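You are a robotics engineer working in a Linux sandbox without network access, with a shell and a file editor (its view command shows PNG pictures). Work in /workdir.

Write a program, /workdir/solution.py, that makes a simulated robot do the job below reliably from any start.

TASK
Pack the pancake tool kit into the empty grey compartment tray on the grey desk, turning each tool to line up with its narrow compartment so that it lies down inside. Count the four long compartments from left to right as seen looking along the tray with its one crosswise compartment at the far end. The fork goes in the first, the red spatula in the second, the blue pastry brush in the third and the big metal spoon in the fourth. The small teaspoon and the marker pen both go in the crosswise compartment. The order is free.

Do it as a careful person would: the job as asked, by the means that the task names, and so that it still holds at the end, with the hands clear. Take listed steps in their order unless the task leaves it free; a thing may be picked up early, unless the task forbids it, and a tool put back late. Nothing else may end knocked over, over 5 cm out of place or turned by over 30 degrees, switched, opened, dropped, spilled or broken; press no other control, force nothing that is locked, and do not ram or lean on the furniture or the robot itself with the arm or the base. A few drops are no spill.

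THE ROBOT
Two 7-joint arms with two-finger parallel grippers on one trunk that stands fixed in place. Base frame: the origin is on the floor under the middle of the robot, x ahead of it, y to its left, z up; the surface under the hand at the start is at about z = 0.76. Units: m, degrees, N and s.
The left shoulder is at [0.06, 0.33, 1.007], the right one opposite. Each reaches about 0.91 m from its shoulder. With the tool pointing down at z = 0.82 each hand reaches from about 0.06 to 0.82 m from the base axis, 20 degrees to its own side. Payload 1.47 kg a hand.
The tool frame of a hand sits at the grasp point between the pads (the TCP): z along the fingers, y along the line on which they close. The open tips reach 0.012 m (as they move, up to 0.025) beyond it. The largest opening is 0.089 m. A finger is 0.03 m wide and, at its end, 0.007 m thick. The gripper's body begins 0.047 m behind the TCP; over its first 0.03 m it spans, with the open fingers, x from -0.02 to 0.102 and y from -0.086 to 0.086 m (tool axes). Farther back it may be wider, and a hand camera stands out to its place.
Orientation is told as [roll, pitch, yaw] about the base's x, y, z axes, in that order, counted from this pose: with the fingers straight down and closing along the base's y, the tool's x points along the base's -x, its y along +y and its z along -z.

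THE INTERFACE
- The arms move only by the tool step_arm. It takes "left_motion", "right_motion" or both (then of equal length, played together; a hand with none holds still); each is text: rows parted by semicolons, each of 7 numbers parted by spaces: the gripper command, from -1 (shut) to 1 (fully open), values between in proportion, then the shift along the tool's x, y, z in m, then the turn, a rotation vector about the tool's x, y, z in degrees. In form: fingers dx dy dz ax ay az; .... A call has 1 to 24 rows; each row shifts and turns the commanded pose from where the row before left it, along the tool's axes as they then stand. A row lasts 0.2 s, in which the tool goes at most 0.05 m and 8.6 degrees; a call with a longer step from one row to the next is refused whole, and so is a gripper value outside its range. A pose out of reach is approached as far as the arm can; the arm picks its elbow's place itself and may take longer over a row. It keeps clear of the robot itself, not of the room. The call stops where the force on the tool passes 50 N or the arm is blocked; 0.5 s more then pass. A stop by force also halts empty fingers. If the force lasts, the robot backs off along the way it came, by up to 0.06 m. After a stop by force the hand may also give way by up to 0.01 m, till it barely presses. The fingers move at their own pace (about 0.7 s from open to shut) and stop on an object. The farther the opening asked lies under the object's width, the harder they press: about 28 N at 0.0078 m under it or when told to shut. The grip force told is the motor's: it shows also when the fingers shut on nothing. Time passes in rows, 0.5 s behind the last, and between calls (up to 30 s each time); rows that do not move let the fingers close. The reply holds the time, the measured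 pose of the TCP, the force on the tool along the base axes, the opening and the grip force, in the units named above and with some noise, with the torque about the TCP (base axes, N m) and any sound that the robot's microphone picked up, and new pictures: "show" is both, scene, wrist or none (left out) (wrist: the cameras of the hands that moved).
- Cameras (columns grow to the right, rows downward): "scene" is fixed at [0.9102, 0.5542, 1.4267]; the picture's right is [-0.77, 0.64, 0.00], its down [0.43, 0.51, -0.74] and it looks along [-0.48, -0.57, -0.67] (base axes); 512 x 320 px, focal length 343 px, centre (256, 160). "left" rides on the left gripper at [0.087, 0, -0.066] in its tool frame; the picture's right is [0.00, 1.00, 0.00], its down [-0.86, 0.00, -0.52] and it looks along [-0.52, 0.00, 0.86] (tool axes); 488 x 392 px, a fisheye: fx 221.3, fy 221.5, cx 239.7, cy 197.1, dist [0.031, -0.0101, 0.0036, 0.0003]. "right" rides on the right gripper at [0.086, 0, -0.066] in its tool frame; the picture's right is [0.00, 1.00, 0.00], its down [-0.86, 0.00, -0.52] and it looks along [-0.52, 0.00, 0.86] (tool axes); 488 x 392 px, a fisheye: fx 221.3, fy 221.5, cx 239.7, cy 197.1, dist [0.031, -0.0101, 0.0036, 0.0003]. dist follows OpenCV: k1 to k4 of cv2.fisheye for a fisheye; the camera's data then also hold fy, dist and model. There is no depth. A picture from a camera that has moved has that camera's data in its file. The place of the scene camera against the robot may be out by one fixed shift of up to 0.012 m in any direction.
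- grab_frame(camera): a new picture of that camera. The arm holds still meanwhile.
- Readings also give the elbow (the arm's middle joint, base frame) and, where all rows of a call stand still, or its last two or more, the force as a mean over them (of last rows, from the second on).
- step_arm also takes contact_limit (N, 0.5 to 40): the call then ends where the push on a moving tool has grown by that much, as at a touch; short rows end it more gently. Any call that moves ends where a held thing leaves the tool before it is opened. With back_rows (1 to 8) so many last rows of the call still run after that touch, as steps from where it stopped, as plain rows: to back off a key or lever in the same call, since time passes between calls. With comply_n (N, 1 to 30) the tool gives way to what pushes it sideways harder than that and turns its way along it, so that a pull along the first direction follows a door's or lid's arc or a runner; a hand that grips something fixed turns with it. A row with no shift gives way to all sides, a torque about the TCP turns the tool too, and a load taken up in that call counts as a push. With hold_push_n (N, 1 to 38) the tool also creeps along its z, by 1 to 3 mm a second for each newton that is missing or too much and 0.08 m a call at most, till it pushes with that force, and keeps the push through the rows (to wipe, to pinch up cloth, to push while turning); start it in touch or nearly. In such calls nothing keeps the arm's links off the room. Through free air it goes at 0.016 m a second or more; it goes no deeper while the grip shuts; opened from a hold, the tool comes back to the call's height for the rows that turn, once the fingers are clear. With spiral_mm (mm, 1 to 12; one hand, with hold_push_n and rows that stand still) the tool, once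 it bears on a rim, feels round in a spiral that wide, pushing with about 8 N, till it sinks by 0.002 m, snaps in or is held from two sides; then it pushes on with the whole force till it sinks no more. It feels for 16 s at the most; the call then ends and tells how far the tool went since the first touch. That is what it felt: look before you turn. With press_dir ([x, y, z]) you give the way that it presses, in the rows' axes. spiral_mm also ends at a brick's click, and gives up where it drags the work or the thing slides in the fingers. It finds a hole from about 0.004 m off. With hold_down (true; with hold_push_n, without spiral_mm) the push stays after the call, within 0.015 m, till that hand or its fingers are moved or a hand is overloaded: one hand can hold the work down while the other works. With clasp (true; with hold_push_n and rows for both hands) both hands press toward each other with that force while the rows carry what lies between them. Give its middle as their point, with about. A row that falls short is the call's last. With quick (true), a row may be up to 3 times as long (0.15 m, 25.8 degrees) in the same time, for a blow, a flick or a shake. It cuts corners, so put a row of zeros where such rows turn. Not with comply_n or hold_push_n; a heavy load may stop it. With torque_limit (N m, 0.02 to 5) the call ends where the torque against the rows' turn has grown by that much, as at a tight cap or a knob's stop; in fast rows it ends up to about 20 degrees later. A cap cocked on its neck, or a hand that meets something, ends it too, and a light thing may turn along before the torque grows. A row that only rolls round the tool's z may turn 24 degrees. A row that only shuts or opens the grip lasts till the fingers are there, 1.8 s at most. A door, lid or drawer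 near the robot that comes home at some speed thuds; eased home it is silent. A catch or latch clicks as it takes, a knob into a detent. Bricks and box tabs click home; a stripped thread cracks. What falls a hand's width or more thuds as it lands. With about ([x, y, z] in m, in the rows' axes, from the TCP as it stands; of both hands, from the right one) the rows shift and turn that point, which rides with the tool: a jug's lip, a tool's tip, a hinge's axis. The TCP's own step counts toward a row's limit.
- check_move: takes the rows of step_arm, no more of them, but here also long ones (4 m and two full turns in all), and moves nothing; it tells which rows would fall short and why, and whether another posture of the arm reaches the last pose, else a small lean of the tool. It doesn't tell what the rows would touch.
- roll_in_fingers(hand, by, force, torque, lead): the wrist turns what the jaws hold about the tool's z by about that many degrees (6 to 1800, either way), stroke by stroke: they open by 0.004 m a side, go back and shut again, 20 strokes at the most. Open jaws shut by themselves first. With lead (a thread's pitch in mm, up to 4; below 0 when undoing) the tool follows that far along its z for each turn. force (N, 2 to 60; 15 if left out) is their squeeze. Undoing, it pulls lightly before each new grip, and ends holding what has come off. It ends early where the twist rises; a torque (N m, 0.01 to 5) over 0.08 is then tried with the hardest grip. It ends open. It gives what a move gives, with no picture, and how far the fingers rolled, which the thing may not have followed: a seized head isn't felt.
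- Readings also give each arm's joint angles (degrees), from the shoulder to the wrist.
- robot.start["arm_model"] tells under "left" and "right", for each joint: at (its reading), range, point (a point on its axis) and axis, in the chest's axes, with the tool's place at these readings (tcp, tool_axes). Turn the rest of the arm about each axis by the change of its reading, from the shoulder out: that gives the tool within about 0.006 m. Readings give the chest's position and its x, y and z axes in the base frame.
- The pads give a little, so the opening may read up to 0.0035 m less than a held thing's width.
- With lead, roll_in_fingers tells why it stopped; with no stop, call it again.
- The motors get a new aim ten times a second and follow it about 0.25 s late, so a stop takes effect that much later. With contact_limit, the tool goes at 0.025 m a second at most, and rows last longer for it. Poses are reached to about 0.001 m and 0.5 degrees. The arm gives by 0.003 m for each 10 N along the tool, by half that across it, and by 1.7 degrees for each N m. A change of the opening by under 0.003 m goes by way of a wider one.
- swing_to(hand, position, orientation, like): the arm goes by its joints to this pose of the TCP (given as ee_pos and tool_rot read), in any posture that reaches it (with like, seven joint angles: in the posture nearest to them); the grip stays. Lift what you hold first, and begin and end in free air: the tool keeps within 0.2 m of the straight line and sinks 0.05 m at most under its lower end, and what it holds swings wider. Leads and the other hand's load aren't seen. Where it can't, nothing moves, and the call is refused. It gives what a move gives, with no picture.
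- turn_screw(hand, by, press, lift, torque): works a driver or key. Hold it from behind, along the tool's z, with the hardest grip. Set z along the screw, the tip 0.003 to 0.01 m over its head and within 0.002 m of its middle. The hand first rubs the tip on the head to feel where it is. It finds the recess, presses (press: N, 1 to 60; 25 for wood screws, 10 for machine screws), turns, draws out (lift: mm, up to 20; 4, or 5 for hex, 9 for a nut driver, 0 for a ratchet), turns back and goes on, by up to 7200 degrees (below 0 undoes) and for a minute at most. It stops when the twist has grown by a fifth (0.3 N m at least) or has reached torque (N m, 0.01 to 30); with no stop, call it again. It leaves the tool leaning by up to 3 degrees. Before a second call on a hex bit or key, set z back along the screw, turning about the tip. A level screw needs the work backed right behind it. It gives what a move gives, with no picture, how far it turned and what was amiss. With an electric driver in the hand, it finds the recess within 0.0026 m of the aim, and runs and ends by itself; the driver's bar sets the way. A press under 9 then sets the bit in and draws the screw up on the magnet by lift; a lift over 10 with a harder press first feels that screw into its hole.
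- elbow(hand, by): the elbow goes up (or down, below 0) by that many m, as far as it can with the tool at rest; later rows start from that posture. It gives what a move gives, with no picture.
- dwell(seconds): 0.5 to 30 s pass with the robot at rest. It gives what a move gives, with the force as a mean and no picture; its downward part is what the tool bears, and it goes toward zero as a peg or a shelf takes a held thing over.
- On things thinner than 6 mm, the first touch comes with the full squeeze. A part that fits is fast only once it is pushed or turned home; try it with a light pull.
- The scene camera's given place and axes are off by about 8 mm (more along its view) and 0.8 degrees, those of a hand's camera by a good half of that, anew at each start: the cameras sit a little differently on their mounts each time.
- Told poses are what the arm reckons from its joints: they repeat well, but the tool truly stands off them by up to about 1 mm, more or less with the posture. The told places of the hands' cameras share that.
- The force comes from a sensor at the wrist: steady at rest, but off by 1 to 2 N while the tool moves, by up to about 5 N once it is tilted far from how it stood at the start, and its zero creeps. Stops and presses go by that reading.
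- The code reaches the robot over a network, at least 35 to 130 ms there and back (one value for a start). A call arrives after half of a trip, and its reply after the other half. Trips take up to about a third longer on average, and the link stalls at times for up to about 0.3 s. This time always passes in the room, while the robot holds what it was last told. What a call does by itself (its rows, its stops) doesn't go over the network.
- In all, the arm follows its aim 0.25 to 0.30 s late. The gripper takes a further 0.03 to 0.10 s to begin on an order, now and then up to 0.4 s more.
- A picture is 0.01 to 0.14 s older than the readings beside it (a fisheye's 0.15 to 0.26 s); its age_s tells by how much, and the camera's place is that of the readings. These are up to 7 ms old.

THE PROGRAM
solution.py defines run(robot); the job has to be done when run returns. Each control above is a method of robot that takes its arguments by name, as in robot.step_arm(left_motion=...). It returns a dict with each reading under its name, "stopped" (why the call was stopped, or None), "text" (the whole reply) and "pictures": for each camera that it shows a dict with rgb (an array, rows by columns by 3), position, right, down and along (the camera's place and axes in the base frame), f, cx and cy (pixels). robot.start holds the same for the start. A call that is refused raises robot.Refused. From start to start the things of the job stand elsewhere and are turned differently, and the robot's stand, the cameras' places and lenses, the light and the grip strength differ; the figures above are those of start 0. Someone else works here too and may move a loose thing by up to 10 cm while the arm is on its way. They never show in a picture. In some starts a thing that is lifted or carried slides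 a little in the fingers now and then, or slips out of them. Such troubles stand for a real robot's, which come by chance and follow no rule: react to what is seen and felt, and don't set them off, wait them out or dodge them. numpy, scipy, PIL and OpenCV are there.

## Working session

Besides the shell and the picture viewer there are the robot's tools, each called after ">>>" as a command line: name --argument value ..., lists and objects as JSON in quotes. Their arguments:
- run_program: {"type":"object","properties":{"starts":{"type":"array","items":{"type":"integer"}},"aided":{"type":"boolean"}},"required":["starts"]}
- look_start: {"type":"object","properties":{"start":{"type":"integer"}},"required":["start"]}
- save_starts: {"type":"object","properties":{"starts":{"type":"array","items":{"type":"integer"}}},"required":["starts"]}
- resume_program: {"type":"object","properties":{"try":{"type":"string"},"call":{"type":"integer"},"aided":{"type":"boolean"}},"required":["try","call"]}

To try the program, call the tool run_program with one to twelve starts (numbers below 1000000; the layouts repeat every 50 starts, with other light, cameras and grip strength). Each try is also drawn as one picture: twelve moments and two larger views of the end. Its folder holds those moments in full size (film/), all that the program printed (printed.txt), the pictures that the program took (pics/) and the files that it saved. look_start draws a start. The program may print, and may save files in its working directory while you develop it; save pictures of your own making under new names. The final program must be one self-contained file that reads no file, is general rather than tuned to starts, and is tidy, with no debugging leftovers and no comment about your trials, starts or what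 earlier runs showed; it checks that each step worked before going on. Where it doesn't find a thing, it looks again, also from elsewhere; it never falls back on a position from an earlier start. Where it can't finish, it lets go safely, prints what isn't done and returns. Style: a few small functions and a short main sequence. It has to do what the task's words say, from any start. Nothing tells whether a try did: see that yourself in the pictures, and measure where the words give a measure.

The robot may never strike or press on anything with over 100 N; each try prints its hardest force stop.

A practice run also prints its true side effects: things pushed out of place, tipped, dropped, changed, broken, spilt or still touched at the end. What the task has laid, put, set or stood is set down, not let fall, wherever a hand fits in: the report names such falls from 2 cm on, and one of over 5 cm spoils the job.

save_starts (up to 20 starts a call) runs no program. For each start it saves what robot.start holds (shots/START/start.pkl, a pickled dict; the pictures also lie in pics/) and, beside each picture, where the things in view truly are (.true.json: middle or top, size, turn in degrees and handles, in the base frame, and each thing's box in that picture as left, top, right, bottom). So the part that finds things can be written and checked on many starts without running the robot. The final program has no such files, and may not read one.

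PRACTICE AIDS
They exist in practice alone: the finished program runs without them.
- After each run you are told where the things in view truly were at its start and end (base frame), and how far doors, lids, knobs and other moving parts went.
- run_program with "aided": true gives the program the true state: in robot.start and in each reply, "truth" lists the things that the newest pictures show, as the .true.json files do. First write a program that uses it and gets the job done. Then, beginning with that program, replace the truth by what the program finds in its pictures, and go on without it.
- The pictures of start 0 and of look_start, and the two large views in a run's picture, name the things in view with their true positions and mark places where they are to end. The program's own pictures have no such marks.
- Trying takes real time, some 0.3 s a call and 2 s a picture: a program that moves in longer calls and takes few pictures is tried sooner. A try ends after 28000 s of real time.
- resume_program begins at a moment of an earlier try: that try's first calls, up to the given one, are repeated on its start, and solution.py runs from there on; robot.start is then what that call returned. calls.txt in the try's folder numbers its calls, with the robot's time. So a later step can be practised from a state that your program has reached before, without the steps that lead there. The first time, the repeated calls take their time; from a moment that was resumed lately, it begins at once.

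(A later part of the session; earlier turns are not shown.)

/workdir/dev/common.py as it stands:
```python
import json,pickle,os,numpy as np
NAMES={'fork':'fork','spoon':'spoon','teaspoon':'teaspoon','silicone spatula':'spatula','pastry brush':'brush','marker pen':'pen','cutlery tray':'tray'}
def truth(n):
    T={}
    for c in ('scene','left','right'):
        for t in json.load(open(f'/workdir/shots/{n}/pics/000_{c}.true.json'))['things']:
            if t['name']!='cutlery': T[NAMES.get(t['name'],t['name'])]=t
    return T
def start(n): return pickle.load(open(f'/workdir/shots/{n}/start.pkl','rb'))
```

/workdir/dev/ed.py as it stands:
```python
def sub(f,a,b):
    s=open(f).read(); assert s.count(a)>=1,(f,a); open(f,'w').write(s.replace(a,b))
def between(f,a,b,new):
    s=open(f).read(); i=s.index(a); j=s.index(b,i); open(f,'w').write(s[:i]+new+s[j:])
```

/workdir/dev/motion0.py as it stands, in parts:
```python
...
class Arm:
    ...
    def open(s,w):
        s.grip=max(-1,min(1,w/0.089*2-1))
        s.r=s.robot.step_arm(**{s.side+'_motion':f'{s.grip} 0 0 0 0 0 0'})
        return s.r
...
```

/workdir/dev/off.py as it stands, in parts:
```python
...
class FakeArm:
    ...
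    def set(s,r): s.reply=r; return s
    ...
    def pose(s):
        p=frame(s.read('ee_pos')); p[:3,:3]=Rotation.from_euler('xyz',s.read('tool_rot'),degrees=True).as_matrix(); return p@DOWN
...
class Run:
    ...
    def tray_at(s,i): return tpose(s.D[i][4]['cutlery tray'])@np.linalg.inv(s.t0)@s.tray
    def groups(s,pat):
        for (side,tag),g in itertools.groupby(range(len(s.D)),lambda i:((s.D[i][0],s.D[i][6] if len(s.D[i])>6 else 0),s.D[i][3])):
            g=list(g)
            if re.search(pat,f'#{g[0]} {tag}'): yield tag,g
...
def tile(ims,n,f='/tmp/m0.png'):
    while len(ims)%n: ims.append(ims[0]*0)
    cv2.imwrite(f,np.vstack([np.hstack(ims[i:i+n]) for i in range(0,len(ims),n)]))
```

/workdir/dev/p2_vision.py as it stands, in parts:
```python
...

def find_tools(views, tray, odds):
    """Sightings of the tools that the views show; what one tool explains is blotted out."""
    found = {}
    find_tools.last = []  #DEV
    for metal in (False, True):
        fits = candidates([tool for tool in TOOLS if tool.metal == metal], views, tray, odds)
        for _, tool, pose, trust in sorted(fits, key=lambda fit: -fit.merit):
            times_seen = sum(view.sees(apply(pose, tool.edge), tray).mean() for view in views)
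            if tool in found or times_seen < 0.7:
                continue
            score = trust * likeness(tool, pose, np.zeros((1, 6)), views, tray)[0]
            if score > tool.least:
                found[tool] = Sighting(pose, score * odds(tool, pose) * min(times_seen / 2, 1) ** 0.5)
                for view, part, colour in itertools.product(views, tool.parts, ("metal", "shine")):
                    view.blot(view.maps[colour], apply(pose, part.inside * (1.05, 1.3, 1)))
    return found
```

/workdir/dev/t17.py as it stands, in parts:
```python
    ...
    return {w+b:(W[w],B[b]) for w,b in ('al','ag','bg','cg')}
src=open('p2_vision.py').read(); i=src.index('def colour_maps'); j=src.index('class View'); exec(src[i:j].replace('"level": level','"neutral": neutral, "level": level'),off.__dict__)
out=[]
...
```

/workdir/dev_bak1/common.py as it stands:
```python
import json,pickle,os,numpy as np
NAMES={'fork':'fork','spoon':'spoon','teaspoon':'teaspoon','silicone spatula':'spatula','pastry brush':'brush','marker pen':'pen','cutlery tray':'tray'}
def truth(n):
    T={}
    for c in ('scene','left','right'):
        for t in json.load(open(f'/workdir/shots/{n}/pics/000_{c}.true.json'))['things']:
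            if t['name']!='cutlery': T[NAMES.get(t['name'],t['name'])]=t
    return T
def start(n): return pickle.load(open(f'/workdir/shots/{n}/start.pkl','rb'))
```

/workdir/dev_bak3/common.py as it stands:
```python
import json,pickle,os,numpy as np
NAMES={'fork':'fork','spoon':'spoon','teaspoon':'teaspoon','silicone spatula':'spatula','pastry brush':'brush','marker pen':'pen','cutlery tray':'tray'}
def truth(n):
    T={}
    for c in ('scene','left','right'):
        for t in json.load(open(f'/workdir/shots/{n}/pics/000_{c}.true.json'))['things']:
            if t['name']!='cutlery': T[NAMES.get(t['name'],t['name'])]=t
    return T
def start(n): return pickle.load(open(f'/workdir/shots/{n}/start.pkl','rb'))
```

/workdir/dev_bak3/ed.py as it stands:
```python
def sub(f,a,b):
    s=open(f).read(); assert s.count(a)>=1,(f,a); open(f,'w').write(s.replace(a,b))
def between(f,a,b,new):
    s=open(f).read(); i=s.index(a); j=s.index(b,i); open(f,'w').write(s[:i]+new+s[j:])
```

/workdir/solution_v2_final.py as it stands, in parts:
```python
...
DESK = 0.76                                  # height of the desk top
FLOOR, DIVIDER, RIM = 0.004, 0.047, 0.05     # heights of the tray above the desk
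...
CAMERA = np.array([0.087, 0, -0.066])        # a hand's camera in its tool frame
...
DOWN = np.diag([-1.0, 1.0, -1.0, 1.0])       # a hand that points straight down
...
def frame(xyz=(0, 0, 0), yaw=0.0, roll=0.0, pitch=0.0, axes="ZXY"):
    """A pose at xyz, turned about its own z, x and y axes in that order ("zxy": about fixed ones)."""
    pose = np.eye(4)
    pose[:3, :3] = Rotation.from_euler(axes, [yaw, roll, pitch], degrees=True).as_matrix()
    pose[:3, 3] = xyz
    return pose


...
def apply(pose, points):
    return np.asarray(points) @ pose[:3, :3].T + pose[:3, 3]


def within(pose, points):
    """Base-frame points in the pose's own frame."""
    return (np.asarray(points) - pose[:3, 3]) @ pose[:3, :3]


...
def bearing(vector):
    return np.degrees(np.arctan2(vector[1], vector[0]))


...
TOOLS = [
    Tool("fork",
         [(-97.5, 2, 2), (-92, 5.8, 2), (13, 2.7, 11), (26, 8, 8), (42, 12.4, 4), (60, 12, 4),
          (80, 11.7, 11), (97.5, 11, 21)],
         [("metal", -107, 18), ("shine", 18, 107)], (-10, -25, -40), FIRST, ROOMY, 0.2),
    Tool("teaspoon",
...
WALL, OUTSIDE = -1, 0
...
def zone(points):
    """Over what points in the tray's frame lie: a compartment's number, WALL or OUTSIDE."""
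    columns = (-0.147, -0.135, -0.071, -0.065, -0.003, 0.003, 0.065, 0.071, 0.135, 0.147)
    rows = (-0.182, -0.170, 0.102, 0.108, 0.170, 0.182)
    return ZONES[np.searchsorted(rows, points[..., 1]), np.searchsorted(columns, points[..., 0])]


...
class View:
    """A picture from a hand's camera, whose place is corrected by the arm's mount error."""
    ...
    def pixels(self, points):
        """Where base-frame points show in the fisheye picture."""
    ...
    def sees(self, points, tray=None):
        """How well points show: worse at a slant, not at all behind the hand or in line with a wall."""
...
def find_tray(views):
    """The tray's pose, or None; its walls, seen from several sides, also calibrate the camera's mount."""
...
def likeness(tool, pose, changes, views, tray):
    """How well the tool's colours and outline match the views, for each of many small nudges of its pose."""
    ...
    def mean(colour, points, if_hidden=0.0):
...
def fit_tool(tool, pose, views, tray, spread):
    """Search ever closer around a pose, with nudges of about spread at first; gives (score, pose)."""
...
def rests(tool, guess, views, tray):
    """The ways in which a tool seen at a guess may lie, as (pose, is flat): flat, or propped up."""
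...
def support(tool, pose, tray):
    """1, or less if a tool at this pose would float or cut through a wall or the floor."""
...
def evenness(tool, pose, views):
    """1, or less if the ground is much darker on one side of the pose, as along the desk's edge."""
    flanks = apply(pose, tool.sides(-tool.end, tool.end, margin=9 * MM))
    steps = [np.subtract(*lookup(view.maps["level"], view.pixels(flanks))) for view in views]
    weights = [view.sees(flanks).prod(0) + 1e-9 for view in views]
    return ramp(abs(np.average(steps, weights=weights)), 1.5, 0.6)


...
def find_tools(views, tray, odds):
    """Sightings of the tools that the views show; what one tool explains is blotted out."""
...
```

View /tmp/a.png

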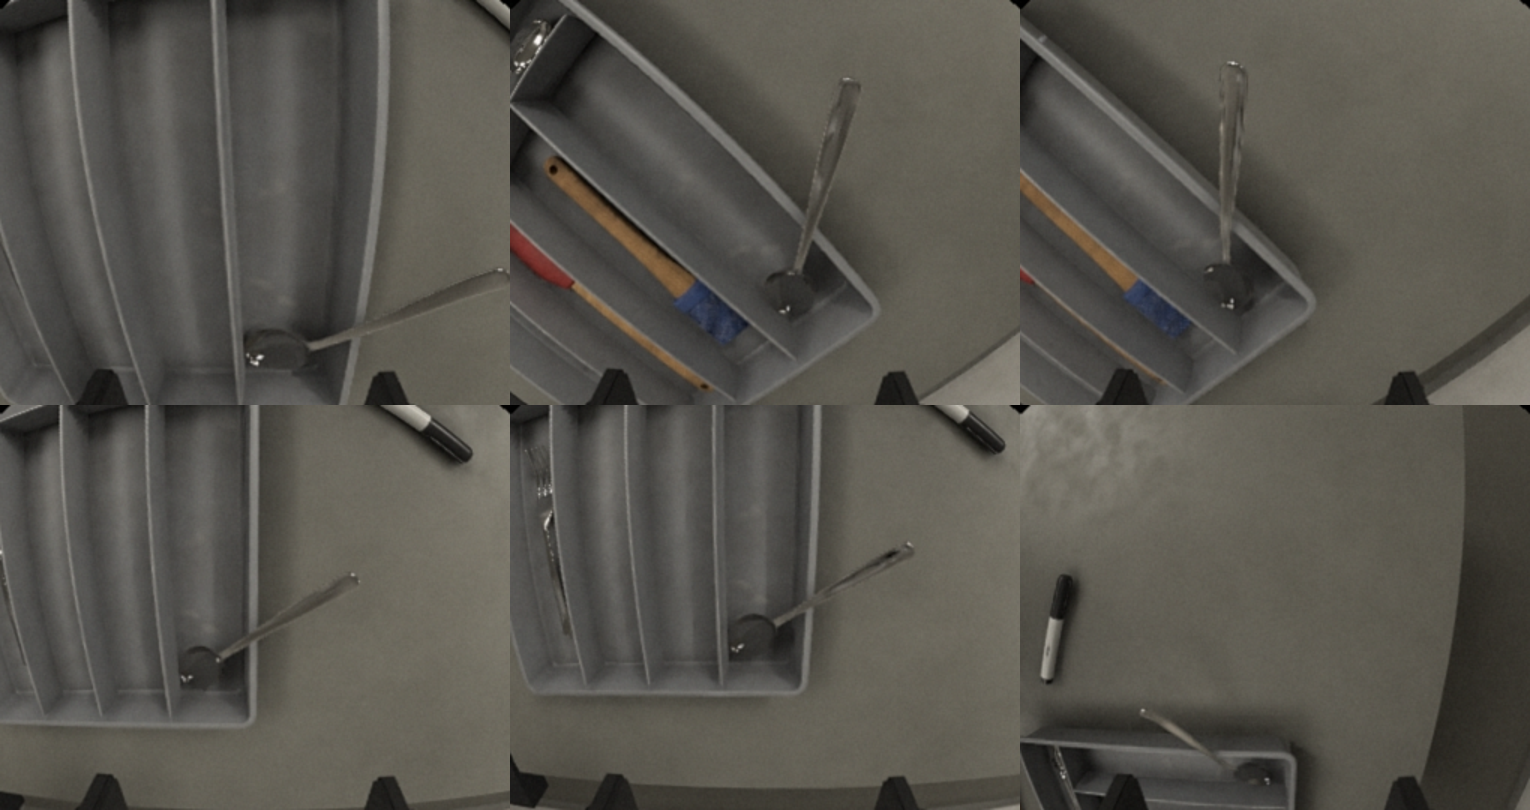

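View /tmp/b.png

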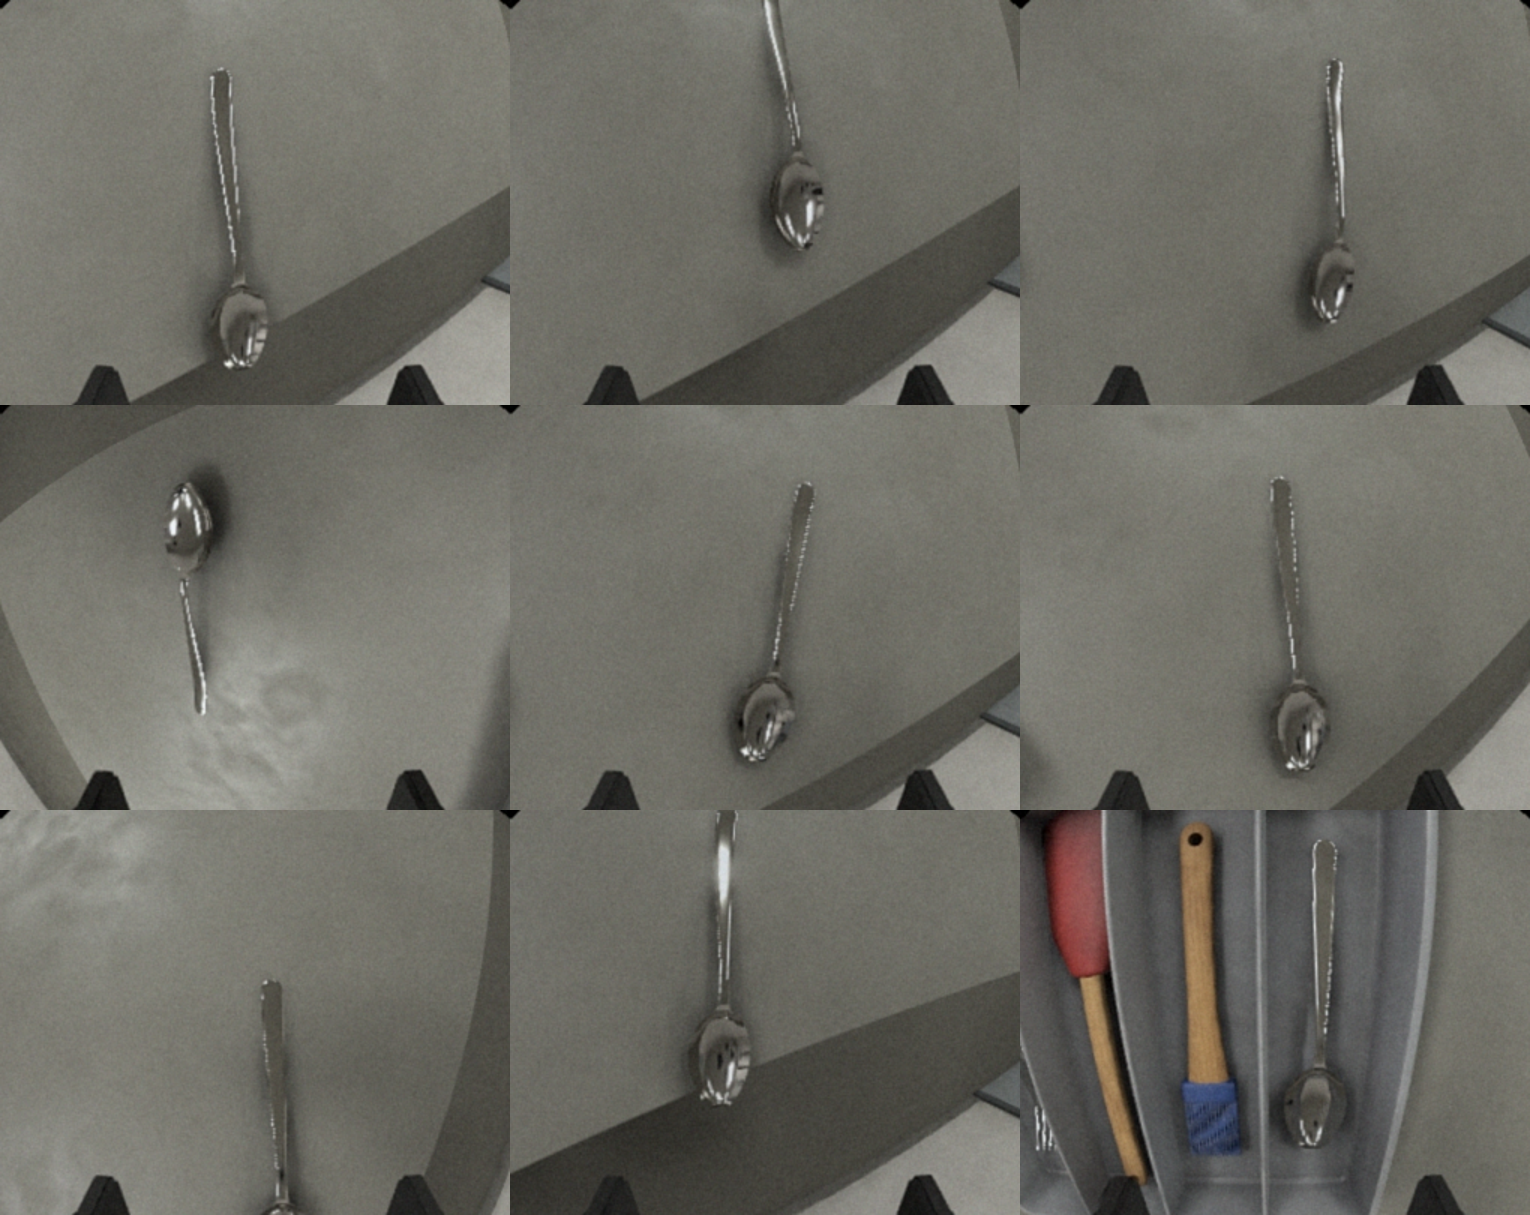

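```bash
cd /workdir/dev; cat > un.py <<'E'
from off import *
import glob
from PIL import Image
class URun:
    def __init__(s,name):
        s.name=name; s.F={int(f.split('/')[-1][:3]):f for f in sorted(glob.glob(f'/workdir/runs/{name}/pics/*.json')) if '/000_' not in f}
        s.A={k:FakeArm(k) for k in ('left','right')}
        for k in s.A: s.tray=find_tray(s.views([n for n,f in s.F.items() if k in f][:5]))
    def views(s,ids):
        V=[]
        for n in ids:
            f=s.F[n]; d=json.load(open(f)); d['rgb']=np.array(Image.open(f[:-4]+'png').convert('RGB')); side='left' if 'left' in f else 'right'
            C=np.array([[0,1,0],[-.857,0,-.515],[-.515,0,.857]]); R=np.array([d['right'],d['down'],d['along']]).T@C
            r={side+'_ee_pos':np.array(d['position'])-R@CAMERA,side+'_tool_rot':Rotation.from_matrix(R@DOWN[:3,:3]).as_euler('xyz',degrees=True),side+'_width':.089}
            V.append(View(d,s.A[side].set(r)))
        return V
def fp(p): return f"{np.round(p[:3,3]*1000-(0,0,760)).astype(int)} yaw {bearing(p[:3,0]):.0f} slope {np.degrees(np.arcsin(p[2,0])):.0f}"
E
cat > t21.py <<'E'
from un import *
np.set_printoptions(precision=2)
R=URun('024_start277'); sp=TOOLS[2]; print(fp(R.tray)); ims=[]
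for ids in ([283,285],[298,300],[392,394],[143,145],[259,263,265,267,269],[174,176,178,180,185],[148,150,152,154,156]):
    V=R.views(ids); f=find_tools(V,R.tray,lambda t,p:1)
    print(ids,{t.name[:3]:(fp(s.pose),round(s.score,2)) for t,s in f.items() if t.metal})
    for g in sorted([g for g in find_tools.last if np.linalg.norm(g[1][:2,3]-(.62,-.095))<.05],key=lambda g:-g[0])[:3]: print('    ',g[2].name,round(g[0],2),fp(g[1]),g[3],support(g[2],g[1],R.tray))
    V=R.views(ids)
    best=max((fit_tool(sp,frame((.62,-.095,.76+z),-139,pitch=p),V,R.tray,(6,2.5,5,2.5,0,4)) for z in (.04,.05) for p in (25,32)),key=lambda f:f[0])
    likeness(sp,best[1],np.zeros((1,6)),V,R.tray); print('   true-seeded',round(best[0],2),fp(best[1]),likeness.last,support(sp,best[1],R.tray),evenness(sp,best[1],V),sum(v.sees(apply(best[1],sp.edge),R.tray).mean() for v in V))
    if ids[0]==283:
        for v in V:
            im=cv2.resize(v.picture['rgb'][:260,180:360,::-1].copy(),None,fx=3,fy=3,interpolation=cv2.INTER_CUBIC); im=np.clip(im*1.5,0,255).astype(np.uint8)
            for p in v.pixels(apply(best[1],np.vstack([*sp.handle,*sp.head]))): cv2.circle(im,tuple(int(x) for x in (p-(180,0)+.5)*3),1,(0,255,0),-1)
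            ims+=[im[60:720,70:420]]+[cv2.resize(np.uint8(np.dstack([v.maps['metal'],v.maps['shine'],np.clip(np.linalg.norm(v.maps['edge'],axis=2),0,1)])[:260,180:360]*255),None,fx=3,fy=3)[60:720,70:420]]
tile(ims,4)
R=URun('024_start259')
for ids in ([116,119],[214,217],[229,231],[239,241]):
    f=find_tools(R.views(ids),R.tray,lambda t,p:1); print(ids,{t.name[:3]:(fp(s.pose),round(s.score,2),round(np.hypot(s.pose[0,3]-.06,s.pose[1,3]+.33),3)) for t,s in f.items() if t.metal})
E
time python t21.py
```

```text
[481  -1   0] yaw -0 slope 0
[283, 285] {}
   true-seeded 0.2 [626 -92  44] yaw -140 slope -22 [0.29 0.18 0.35 0.28 0.19 0.12 0.2 ] 1 1.0 1.7496513726953566
[298, 300] {}
   true-seeded 0.23 [624 -93  39] yaw -140 slope -24 [0.3  0.12 0.4  0.4  0.25 0.17 0.34] 1 1.0 1.7359984995466125
[392, 394] {'tea': ('[520 111  39] yaw -101 slope 46', np.float64(0.16))}
   true-seeded 0.2 [625 -92  43] yaw -140 slope -24 [0.31 0.11 0.43 0.36 0.22 0.16 0.19] 1 1.0 1.7490694375917453
[143, 145] {}
     teaspoon 0.21 [ 591 -127   21] yaw -143 slope -28 [0.21 0.49 0.27 0.21 0.09 0.07 0.27] 0.65
     big spoon 0.18 [ 626 -103   32] yaw -147 slope -19 [0.1  0.1  0.33 0.5  0.18 0.2  0.19] 1
     big spoon 0.17 [ 621 -125    4] yaw -168 slope 0 [0.05 0.25 0.17 0.31 0.15 0.24 0.11] 0.65
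   true-seeded 0.16 [623 -92  48] yaw -138 slope -26 [0.07 0.13 0.25 0.34 0.11 0.14 0.2 ] 1 1.0 1.0794000730891282
[259, 263, 265, 267, 269] {'for': ('[379 -35   4] yaw 88 slope 0', np.float64(0.27)), 'tea': ('[530 144   4] yaw -5 slope 0', np.float64(0.16))}
     big spoon 0.15 [608 -77   4] yaw -120 slope 0 [0.07 0.25 0.16 0.15 0.08 0.12 0.16] 0.65
     big spoon 0.13 [602 -85  12] yaw -121 slope 7 [0.06 0.21 0.17 0.19 0.22 0.11 0.03] 0.65
     big spoon 0.11 [604 -82  18] yaw -118 slope -13 [-0.02  0.19  0.01  0.03  0.24  0.17  0.07] 1
   true-seeded 0.25 [625 -95  42] yaw -138 slope -25 [0.26 0.24 0.34 0.36 0.22 0.19 0.23] 1 1.0 2.5809786927028573
[174, 176, 178, 180, 185] {'for': ('[379 -34   4] yaw 88 slope 0', np.float64(0.28)), 'tea': ('[531 143   4] yaw -3 slope 0', np.float64(0.17))}
   true-seeded 0.24 [622 -95  37] yaw -141 slope -29 [0.29 0.21 0.29 0.38 0.28 0.22 0.16] 1 1.0 2.3779495767638785
[148, 150, 152, 154, 156] {'for': ('[379 -35   4] yaw 90 slope 0', np.float64(0.3)), 'tea': ('[748  85   0] yaw -12 slope 0', np.float64(0.17)), 'big': ('[ 622 -103   20] yaw -151 slope 7', np.float64(0.21))}
     big spoon 0.27 [624 -98  32] yaw -146 slope -12 [0.35 0.2  0.48 0.28 0.26 0.2  0.28] 0.65
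     big spoon 0.26 [624 -98  32] yaw -146 slope -11 [0.31 0.19 0.3  0.39 0.29 0.21 0.32] 0.65
     big spoon 0.26 [620 -99  37] yaw -142 slope -21 [0.34 0.17 0.38 0.53 0.29 0.21 0.3 ] 0.65
   true-seeded 0.25 [621 -98  37] yaw -143 slope -18 [0.34 0.15 0.34 0.39 0.28 0.21 0.34] 0.65 1.0 3.009077649127118
[116, 119] {'big': ('[ 954 -258    5] yaw -99 slope -7', np.float64(0.29), np.float64(0.897))}
[214, 217] {'big': ('[ 955 -256    0] yaw -104 slope 0', np.float64(0.29), np.float64(0.898))}
[229, 231] {'big': ('[ 921 -266    0] yaw -120 slope 0', np.float64(0.25), np.float64(0.863))}
[239, 241] {'big': ('[ 869 -290    0] yaw -160 slope 0', np.float64(0.26), np.float64(0.81))}
real	2m22.427s
user	3m28.882s
sys	0m1.847s
```

View /tmp/m0.png

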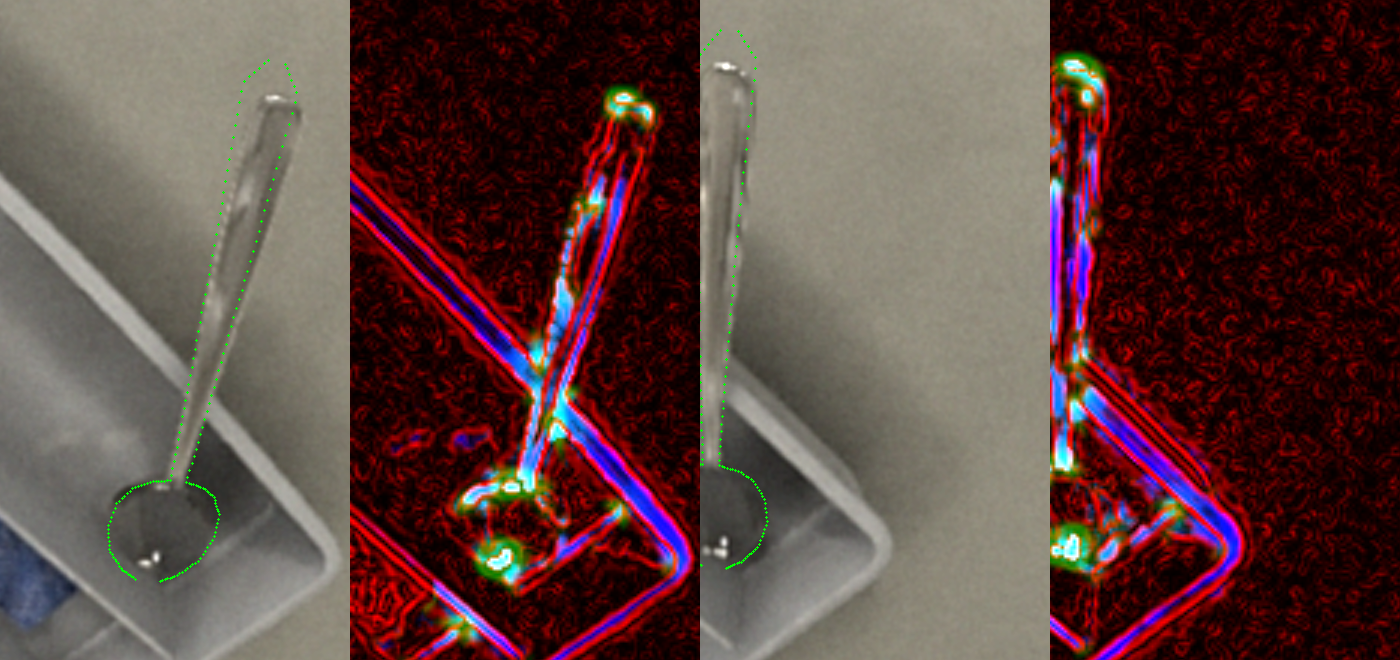

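```bash
cd /workdir/dev; cat > t22.py <<'E'
from un import *
np.set_printoptions(precision=2)
R=URun('024_start277'); sp=TOOLS[2]; ims=[]
for ids in ([283,285],[298,300],[392,394],[318,320],[434,436],[502,504],[592,594]):
    V=R.views(ids); guess=frame((.622,-.103,.78),-151,pitch=-7); t=time.time()
    F=[fit_tool(sp,r,V,R.tray,(4,2.5,0,2.5,0,0) if flat else (6,2.5,5,2.5,0,4)) for r,flat in rests(sp,guess,V,R.tray)]
    print(ids,np.round([f[0] for f in F],2),round(time.time()-t,1)); b0=max(F,key=lambda f:f[0]); print('    seeded',round(b0[0],2),fp(b0[1]))
    for name,spread in (('again',(6,2.5,5,2.5,0,4)),('fine',(3,1,3,1,0,2.5)),('roll',(3,1,3,1,6,2.5))):
        b=b0; o=[]
        for k in range(4): b=fit_tool(sp,b[1],V,R.tray,spread); o.append(round(b[0],2))
        likeness(sp,b[1],np.zeros((1,6)),V,R.tray); print('   ',name,np.array(o),fp(b[1]),round(np.degrees(np.arcsin(b[1][2,1]))),likeness.last,support(sp,b[1],R.tray))
    if ids[0] in (283,298):
        for v in V:
            im=cv2.resize(v.picture['rgb'][:240,170:330,::-1].copy(),None,fx=2.5,fy=2.5,interpolation=cv2.INTER_CUBIC); im=np.clip(im*1.5,0,255).astype(np.uint8)
            for p in v.pixels(apply(b[1],np.vstack([*sp.handle,*sp.head]))): cv2.circle(im,tuple(int(x) for x in (p-(170,0)+.5)*2.5),0,(0,255,0),-1)
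            ims+=[im]
tile(ims,4)
E
time python t22.py
```

```text
[283, 285] [0.12 0.09 0.09 0.18 0.06 0.15] 0.2
    seeded 0.18 [624 -93  35] yaw -138 slope -16
    again [0.21 0.21 0.21 0.21] [626 -92  43] yaw -140 slope -21 1 [0.3  0.19 0.3  0.31 0.22 0.12 0.22] 1
    fine [0.21 0.21 0.21 0.21] [626 -92  43] yaw -140 slope -22 1 [0.3  0.18 0.32 0.31 0.23 0.12 0.22] 1
    roll [0.21 0.23 0.23 0.23] [627 -95  42] yaw -137 slope -21 14 [0.28 0.22 0.31 0.31 0.28 0.14 0.23] 1
[298, 300] [0.08 0.06 0.06 0.07 0.04 0.06] 0.1
    seeded 0.08 [ 613 -103    4] yaw -146 slope 0
    again [0.1  0.15 0.23 0.23] [624 -93  40] yaw -140 slope -24 1 [0.29 0.13 0.41 0.39 0.26 0.19 0.3 ] 1
    fine [0.12 0.14 0.14 0.16] [621 -99  20] yaw -143 slope -11 0 [0.15 0.14 0.33 0.19 0.16 0.12 0.12] 0.65
    roll [0.14 0.16 0.21 0.24] [625 -95  42] yaw -140 slope -26 6 [0.31 0.12 0.42 0.44 0.26 0.25 0.37] 1
[392, 394] [0.11 0.06 0.08 0.15 0.04 0.08] 0.1
    seeded 0.15 [623 -97  29] yaw -140 slope -16
    again [0.2 0.2 0.2 0.2] [624 -94  35] yaw -139 slope -17 2 [0.28 0.16 0.35 0.3  0.21 0.15 0.18] 1
    fine [0.2 0.2 0.2 0.2] [624 -94  34] yaw -139 slope -17 2 [0.28 0.16 0.34 0.3  0.21 0.15 0.19] 1
    roll [0.22 0.22 0.22 0.22] [626 -95  44] yaw -138 slope -23 12 [0.32 0.17 0.41 0.35 0.19 0.16 0.22] 1
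[318, 320] [0.11 0.08 0.07 0.08 0.06 0.06] 0.1
    seeded 0.11 [ 617 -105    4] yaw -147 slope 0
    again [0.11 0.21 0.21 0.21] [625 -94  40] yaw -140 slope -16 0 [0.23 0.15 0.34 0.28 0.3  0.16 0.2 ] 1
    fine [0.12 0.15 0.2  0.21] [625 -94  39] yaw -140 slope -16 1 [0.23 0.15 0.35 0.3  0.3  0.16 0.21] 1
    roll [0.13 0.15 0.18 0.19] [626 -96  35] yaw -141 slope -15 8 [0.17 0.17 0.18 0.3  0.25 0.11 0.21] 1
[434, 436] [0.11 0.09 0.07 0.1  0.05 0.08] 0.1
    seeded 0.11 [ 615 -103    4] yaw -141 slope 0
    again [0.12 0.21 0.2  0.21] [624 -93  35] yaw -139 slope -14 0 [0.21 0.13 0.27 0.28 0.31 0.15 0.27] 1
    fine [0.13 0.13 0.16 0.16] [618 -99  19] yaw -136 slope -13 0 [0.1  0.11 0.23 0.31 0.17 0.1  0.34] 1
    roll [0.12 0.13 0.18 0.21] [623 -94  32] yaw -137 slope -15 7 [0.21 0.17 0.23 0.23 0.35 0.12 0.31] 1
[502, 504] [0.12 0.09 0.07 0.08 0.04 0.07] 0.1
    seeded 0.12 [ 616 -103    4] yaw -145 slope 0
    again [0.19 0.21 0.21 0.21] [624 -93  36] yaw -140 slope -18 1 [0.22 0.15 0.32 0.31 0.28 0.18 0.19] 1
    fine [0.18 0.18 0.18 0.18] [ 616 -103    5] yaw -144 slope -6 0 [0.08 0.1  0.26 0.2  0.18 0.19 0.46] 0.65
    roll [0.19 0.21 0.22 0.24] [626 -94  44] yaw -137 slope -23 13 [0.21 0.17 0.19 0.33 0.32 0.2  0.37] 1
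[592, 594] [0.08 0.08 0.07 0.08 0.04 0.05] 0.1
    seeded 0.08 [ 609 -106   28] yaw -149 slope -19
    again [0.06 0.07 0.07 0.07] [ 607 -104   24] yaw -146 slope -16 1 [0.11 0.07 0.23 0.15 0.04 0.1  0.  ] 0.65
    fine [0.06 0.06 0.07 0.07] [ 608 -105   28] yaw -147 slope -20 1 [0.08 0.07 0.25 0.11 0.06 0.08 0.  ] 0.65
    roll [0.06 0.07 0.07 0.07] [ 609 -104   26] yaw -146 slope -17 5 [0.1  0.07 0.25 0.1  0.04 0.09 0.  ] 0.65
real	0m12.111s
user	0m17.875s
sys	0m0.372s
```

View /tmp/m0.png

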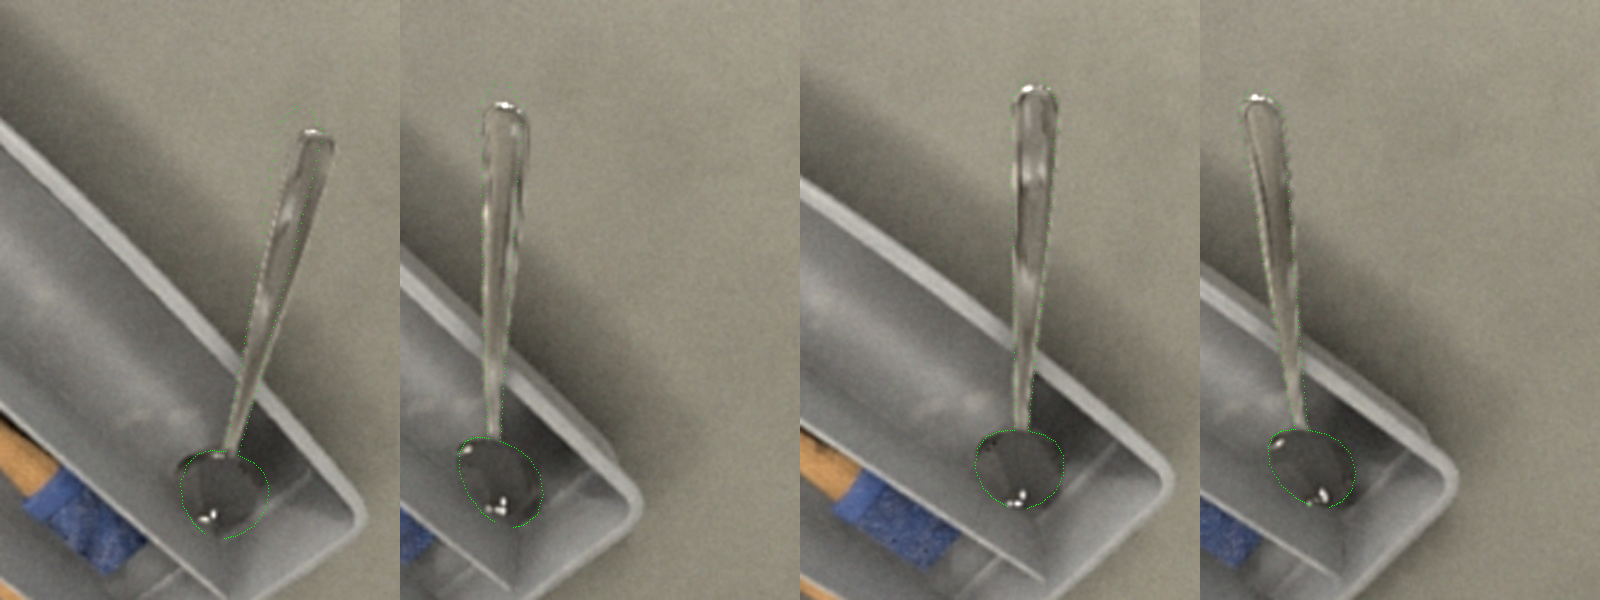

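```bash
cd /workdir/dev; python - <<'E'
from ed import *
sub('p2_vision.py','''def find_tools(views, tray, odds):
    """Sightings of the tools that the views show; what one tool explains is blotted out."""''','''def leaning(tool, guess, views, tray):
    """Fits from a thorough search around a guess, for a tool that leans on the tray's walls at any slant."""
    fits = [(0, rest) for rest, flat in rests(tool, guess, views, tray) if not flat] * 6
    for spread in [(8, 7, 7, 7, 0, 6)] + [(5, 2, 5, 2, 4, 4)] * 3:
        fits = [fit_tool(tool, pose, views, tray, spread) for _, pose in fits]
        fits = sorted(fits, key=lambda fit: -fit[0])[:len(fits) // 2 + 1]
    for score, pose in fits:
        if apply(pose, tool.edge)[:, 2].max() > DESK + RIM and support(tool, pose, tray) == 1:
            yield score, pose


def find_tools(views, tray, odds):
    """Sightings of the tools that the views show; what one tool explains is blotted out."""''')
E
cat > t23.py <<'E'
from un import *
cv2.setNumThreads(1)
out=[]
for name in sys.argv[2:]:
    R=Run(name)
    for tag,g in R.groups('close'):
        if len(g)!=2: continue
        tool=BY[tag[6:]]; T=R.D[g[-1]][4][tag[6:]]; V=R.views(g); tray=R.tray_at(g[-1])
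        yaw=bearing(-V[0].arm.pose[:3,0]); st=frame((V[0].position+V[1].position)/2,yaw)@frame((tool.end-.04,0,-.2))
        there=np.linalg.norm(st[:2,3]-T['centre'][:2])<.025
        if np.cos(np.radians(yaw-T['yaw']))<0: st=st@frame(yaw=180)
        if not (zone(within(tray,apply(st,tool.edge)))!=OUTSIDE).any(): continue
        kind='absent' if not there else 'propped' if T['centre'][2]>.785 else 'flat'
        t=time.time(); L=list(leaning(tool,st,V,tray)); t=time.time()-t
        base=0
        if there:
            tp=frame((*T['centre'][:2],T['centre'][2]-.009),T['yaw'])
            F=[(fit_tool(tool,r,V,tray,(4,2.5,0,2.5,0,0) if flat else (6,2.5,5,2.5,0,4)),flat) for r,flat in rests(tool,tp,V,tray) if flat==(kind=='flat')]
            base,bp=max((f[0] for f in F),key=lambda f:f[0])
        e=lambda p:f"{np.round(err(p,T)[[0,1,3]]).astype(int)} dz {1000*(p[2,3]+.009-T['centre'][2]):.0f} sl {np.degrees(np.arcsin(p[2,0])):.0f} ro {np.degrees(np.arcsin(p[2,1])):.0f}"
        print(kind,name[:3]+'_'+name[9:],g[0],SH[tool.name],f'base {base:.2f}',f'lean {L[0][0] if L else 0:.2f}',e(L[0][1]) if L else '',f"tilt {T['tilt']}",('| base '+e(bp)) if kind=='propped' else '',f'{t:.1f}s',flush=True)
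E
ls -d ../runs/*/log.pkl | cut -d/ -f3 | tr '\n' ' '
export OMP_NUM_THREADS=1 OPENBLAS_NUM_THREADS=1
(timeout 420 python t23.py 0 015_start23 015_start27 018_start97 017_start89 018_start103 015_start16 018_start90 > /tmp/l0.txt 2>&1 &); timeout 420 python t23.py 1 018_start99 015_start24 018_start92 018_start98 017_start79 012_start13 012_start12 018_start91 > /tmp/l1.txt 2>&1; sleep 5
cat /tmp/l0.txt /tmp/l1.txt | grep -v "^flat.*lean 0.00" | sort -s -k1,1 | cut -c1-170; grep -c "^flat.*lean 0.00" /tmp/l0.txt /tmp/l1.txt
```

```text
006_start0 006_start25 006_start3 006_start7 008_start0 008_start1 008_start2 008_start6 010_start2 010_start20 010_start31 010_start35 010_start38 010_start44 010_start5 010_start9 011_start10 011_start11 011_start12 011_start13 011_start14 011_start22 011_start46 011_start8 012_start10 012_start11 012_start12 012_start13 012_start14 012_start22 012_start46 012_start8 015_start15 015_start16 015_start18 015_start21 015_start23 015_start24 015_start26 015_start27 017_start79 017_start80 017_start89 018_start100 018_start103 018_start104 018_start107 018_start117 018_start90 018_start91 018_start92 018_start93 018_start97 018_start98 018_start99 020_start99 023_start246 absent 015_23 10 fork base 0.00 lean 0.12 [-5 30 -5] dz 16 sl 33 ro -16 tilt 18  1.2s
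absent 015_23 15 fork base 0.00 lean 0.00  tilt 0  2.5s
absent 015_23 21 tea base 0.00 lean 0.09 [ 176 -127   -6] dz 39 sl -44 ro 10 tilt 13  0.7s
absent 015_23 30 tea base 0.00 lean 0.24 [-12   1   3] dz 6 sl -26 ro 8 tilt 35  1.1s
absent 015_23 53 brush base 0.00 lean 0.05 [-28 -84  17] dz 69 sl 22 ro 8 tilt 0  0.8s
absent 015_23 62 pen base 0.00 lean 0.00  tilt 36  2.2s
absent 015_27 19 fork base 0.00 lean 0.10 [ 54  35 -14] dz -4 sl -19 ro 5 tilt 170  1.0s
absent 015_27 32 tea base 0.00 lean 0.06 [-54  -8  -7] dz 23 sl -22 ro -12 tilt 13  0.7s
absent 015_27 68 spat base 0.00 lean 0.56 [2 2 0] dz 5 sl 1 ro 6 tilt 2  3.7s
absent 015_27 82 pen base 0.00 lean 0.00  tilt 54  2.0s
absent 018_97 31 spoon base 0.00 lean 0.06 [100 -80 -11] dz 46 sl 15 ro 1 tilt 4  1.2s
absent 018_97 33 spoon base 0.00 lean 0.06 [109 -33 -26] dz 33 sl 27 ro 17 tilt 4  1.0s
absent 018_97 49 brush base 0.00 lean 0.07 [22 85  5] dz 40 sl -20 ro 2 tilt 0  0.8s
absent 017_89 12 fork base 0.00 lean 0.11 [ 85 -51  16] dz 21 sl 3 ro -0 tilt 0  0.8s
absent 018_103 20 spoon base 0.00 lean 0.05 [64 -4 -2] dz 39 sl 2 ro 7 tilt 0  0.9s
absent 018_103 45 brush base 0.00 lean 0.05 [ 58 129 -17] dz 46 sl -23 ro 8 tilt 179  0.8s
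absent 018_99 13 fork base 0.00 lean 0.00  tilt 0  3.1s
absent 018_99 43 brush base 0.00 lean 0.07 [-34 -66   3] dz 56 sl 29 ro -13 tilt 90  1.2s
absent 015_24 17 tea base 0.00 lean 0.26 [-1  9 -7] dz 29 sl -13 ro 16 tilt 13  0.9s
absent 015_24 29 spoon base 0.00 lean 0.00  tilt 0  2.6s
absent 015_24 40 spat base 0.00 lean 0.00  tilt 179  4.0s
absent 015_24 56 pen base 0.00 lean 0.00  tilt 56  2.0s
absent 018_92 17 tea base 0.00 lean 0.05 [  -3 -111  -19] dz 48 sl -38 ro -0 tilt 18  0.7s
propped 015_23 12 fork base 0.45 lean 0.46 [-1  0  0] dz -1 sl -19 ro 0 tilt 18 | base [-1  0  0] dz 0 sl -20 ro -0 3.2s
propped 015_23 32 tea base 0.27 lean 0.28 [-5  1  0] dz 2 sl -30 ro 2 tilt 35 | base [-5  0 -1] dz 2 sl -29 ro -0 2.0s
propped 015_27 21 fork base 0.35 lean 0.35 [-2  1  0] dz 6 sl -22 ro -2 tilt 170 | base [-3  1  0] dz 6 sl -21 ro 0 2.9s
propped 015_27 64 spat base 0.45 lean 0.48 [-3  0  0] dz 3 sl 2 ro -3 tilt 1 | base [-3  1  0] dz 3 sl 2 ro 0 4.0s
propped 015_27 66 spat base 0.59 lean 0.61 [-3  0  0] dz 2 sl 3 ro -5 tilt 1 | base [-3  1  0] dz 1 sl 3 ro -0 3.9s
propped 015_27 70 spat base 0.75 lean 0.75 [2 1 1] dz 5 sl 0 ro 1 tilt 2 | base [2 1 1] dz 4 sl 1 ro 0 4.0s
propped 015_24 31 spoon base 0.40 lean 0.40 [-4  1 -1] dz 2 sl -17 ro -0 tilt 18 | base [-4  1 -1] dz 2 sl -17 ro -0 2.8s
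propped 015_24 33 spoon base 0.38 lean 0.40 [-4  0  0] dz 4 sl -17 ro -5 tilt 18 | base [-3  1  0] dz 1 sl -16 ro 0 3.1s
/tmp/l0.txt:92
/tmp/l1.txt:107
```

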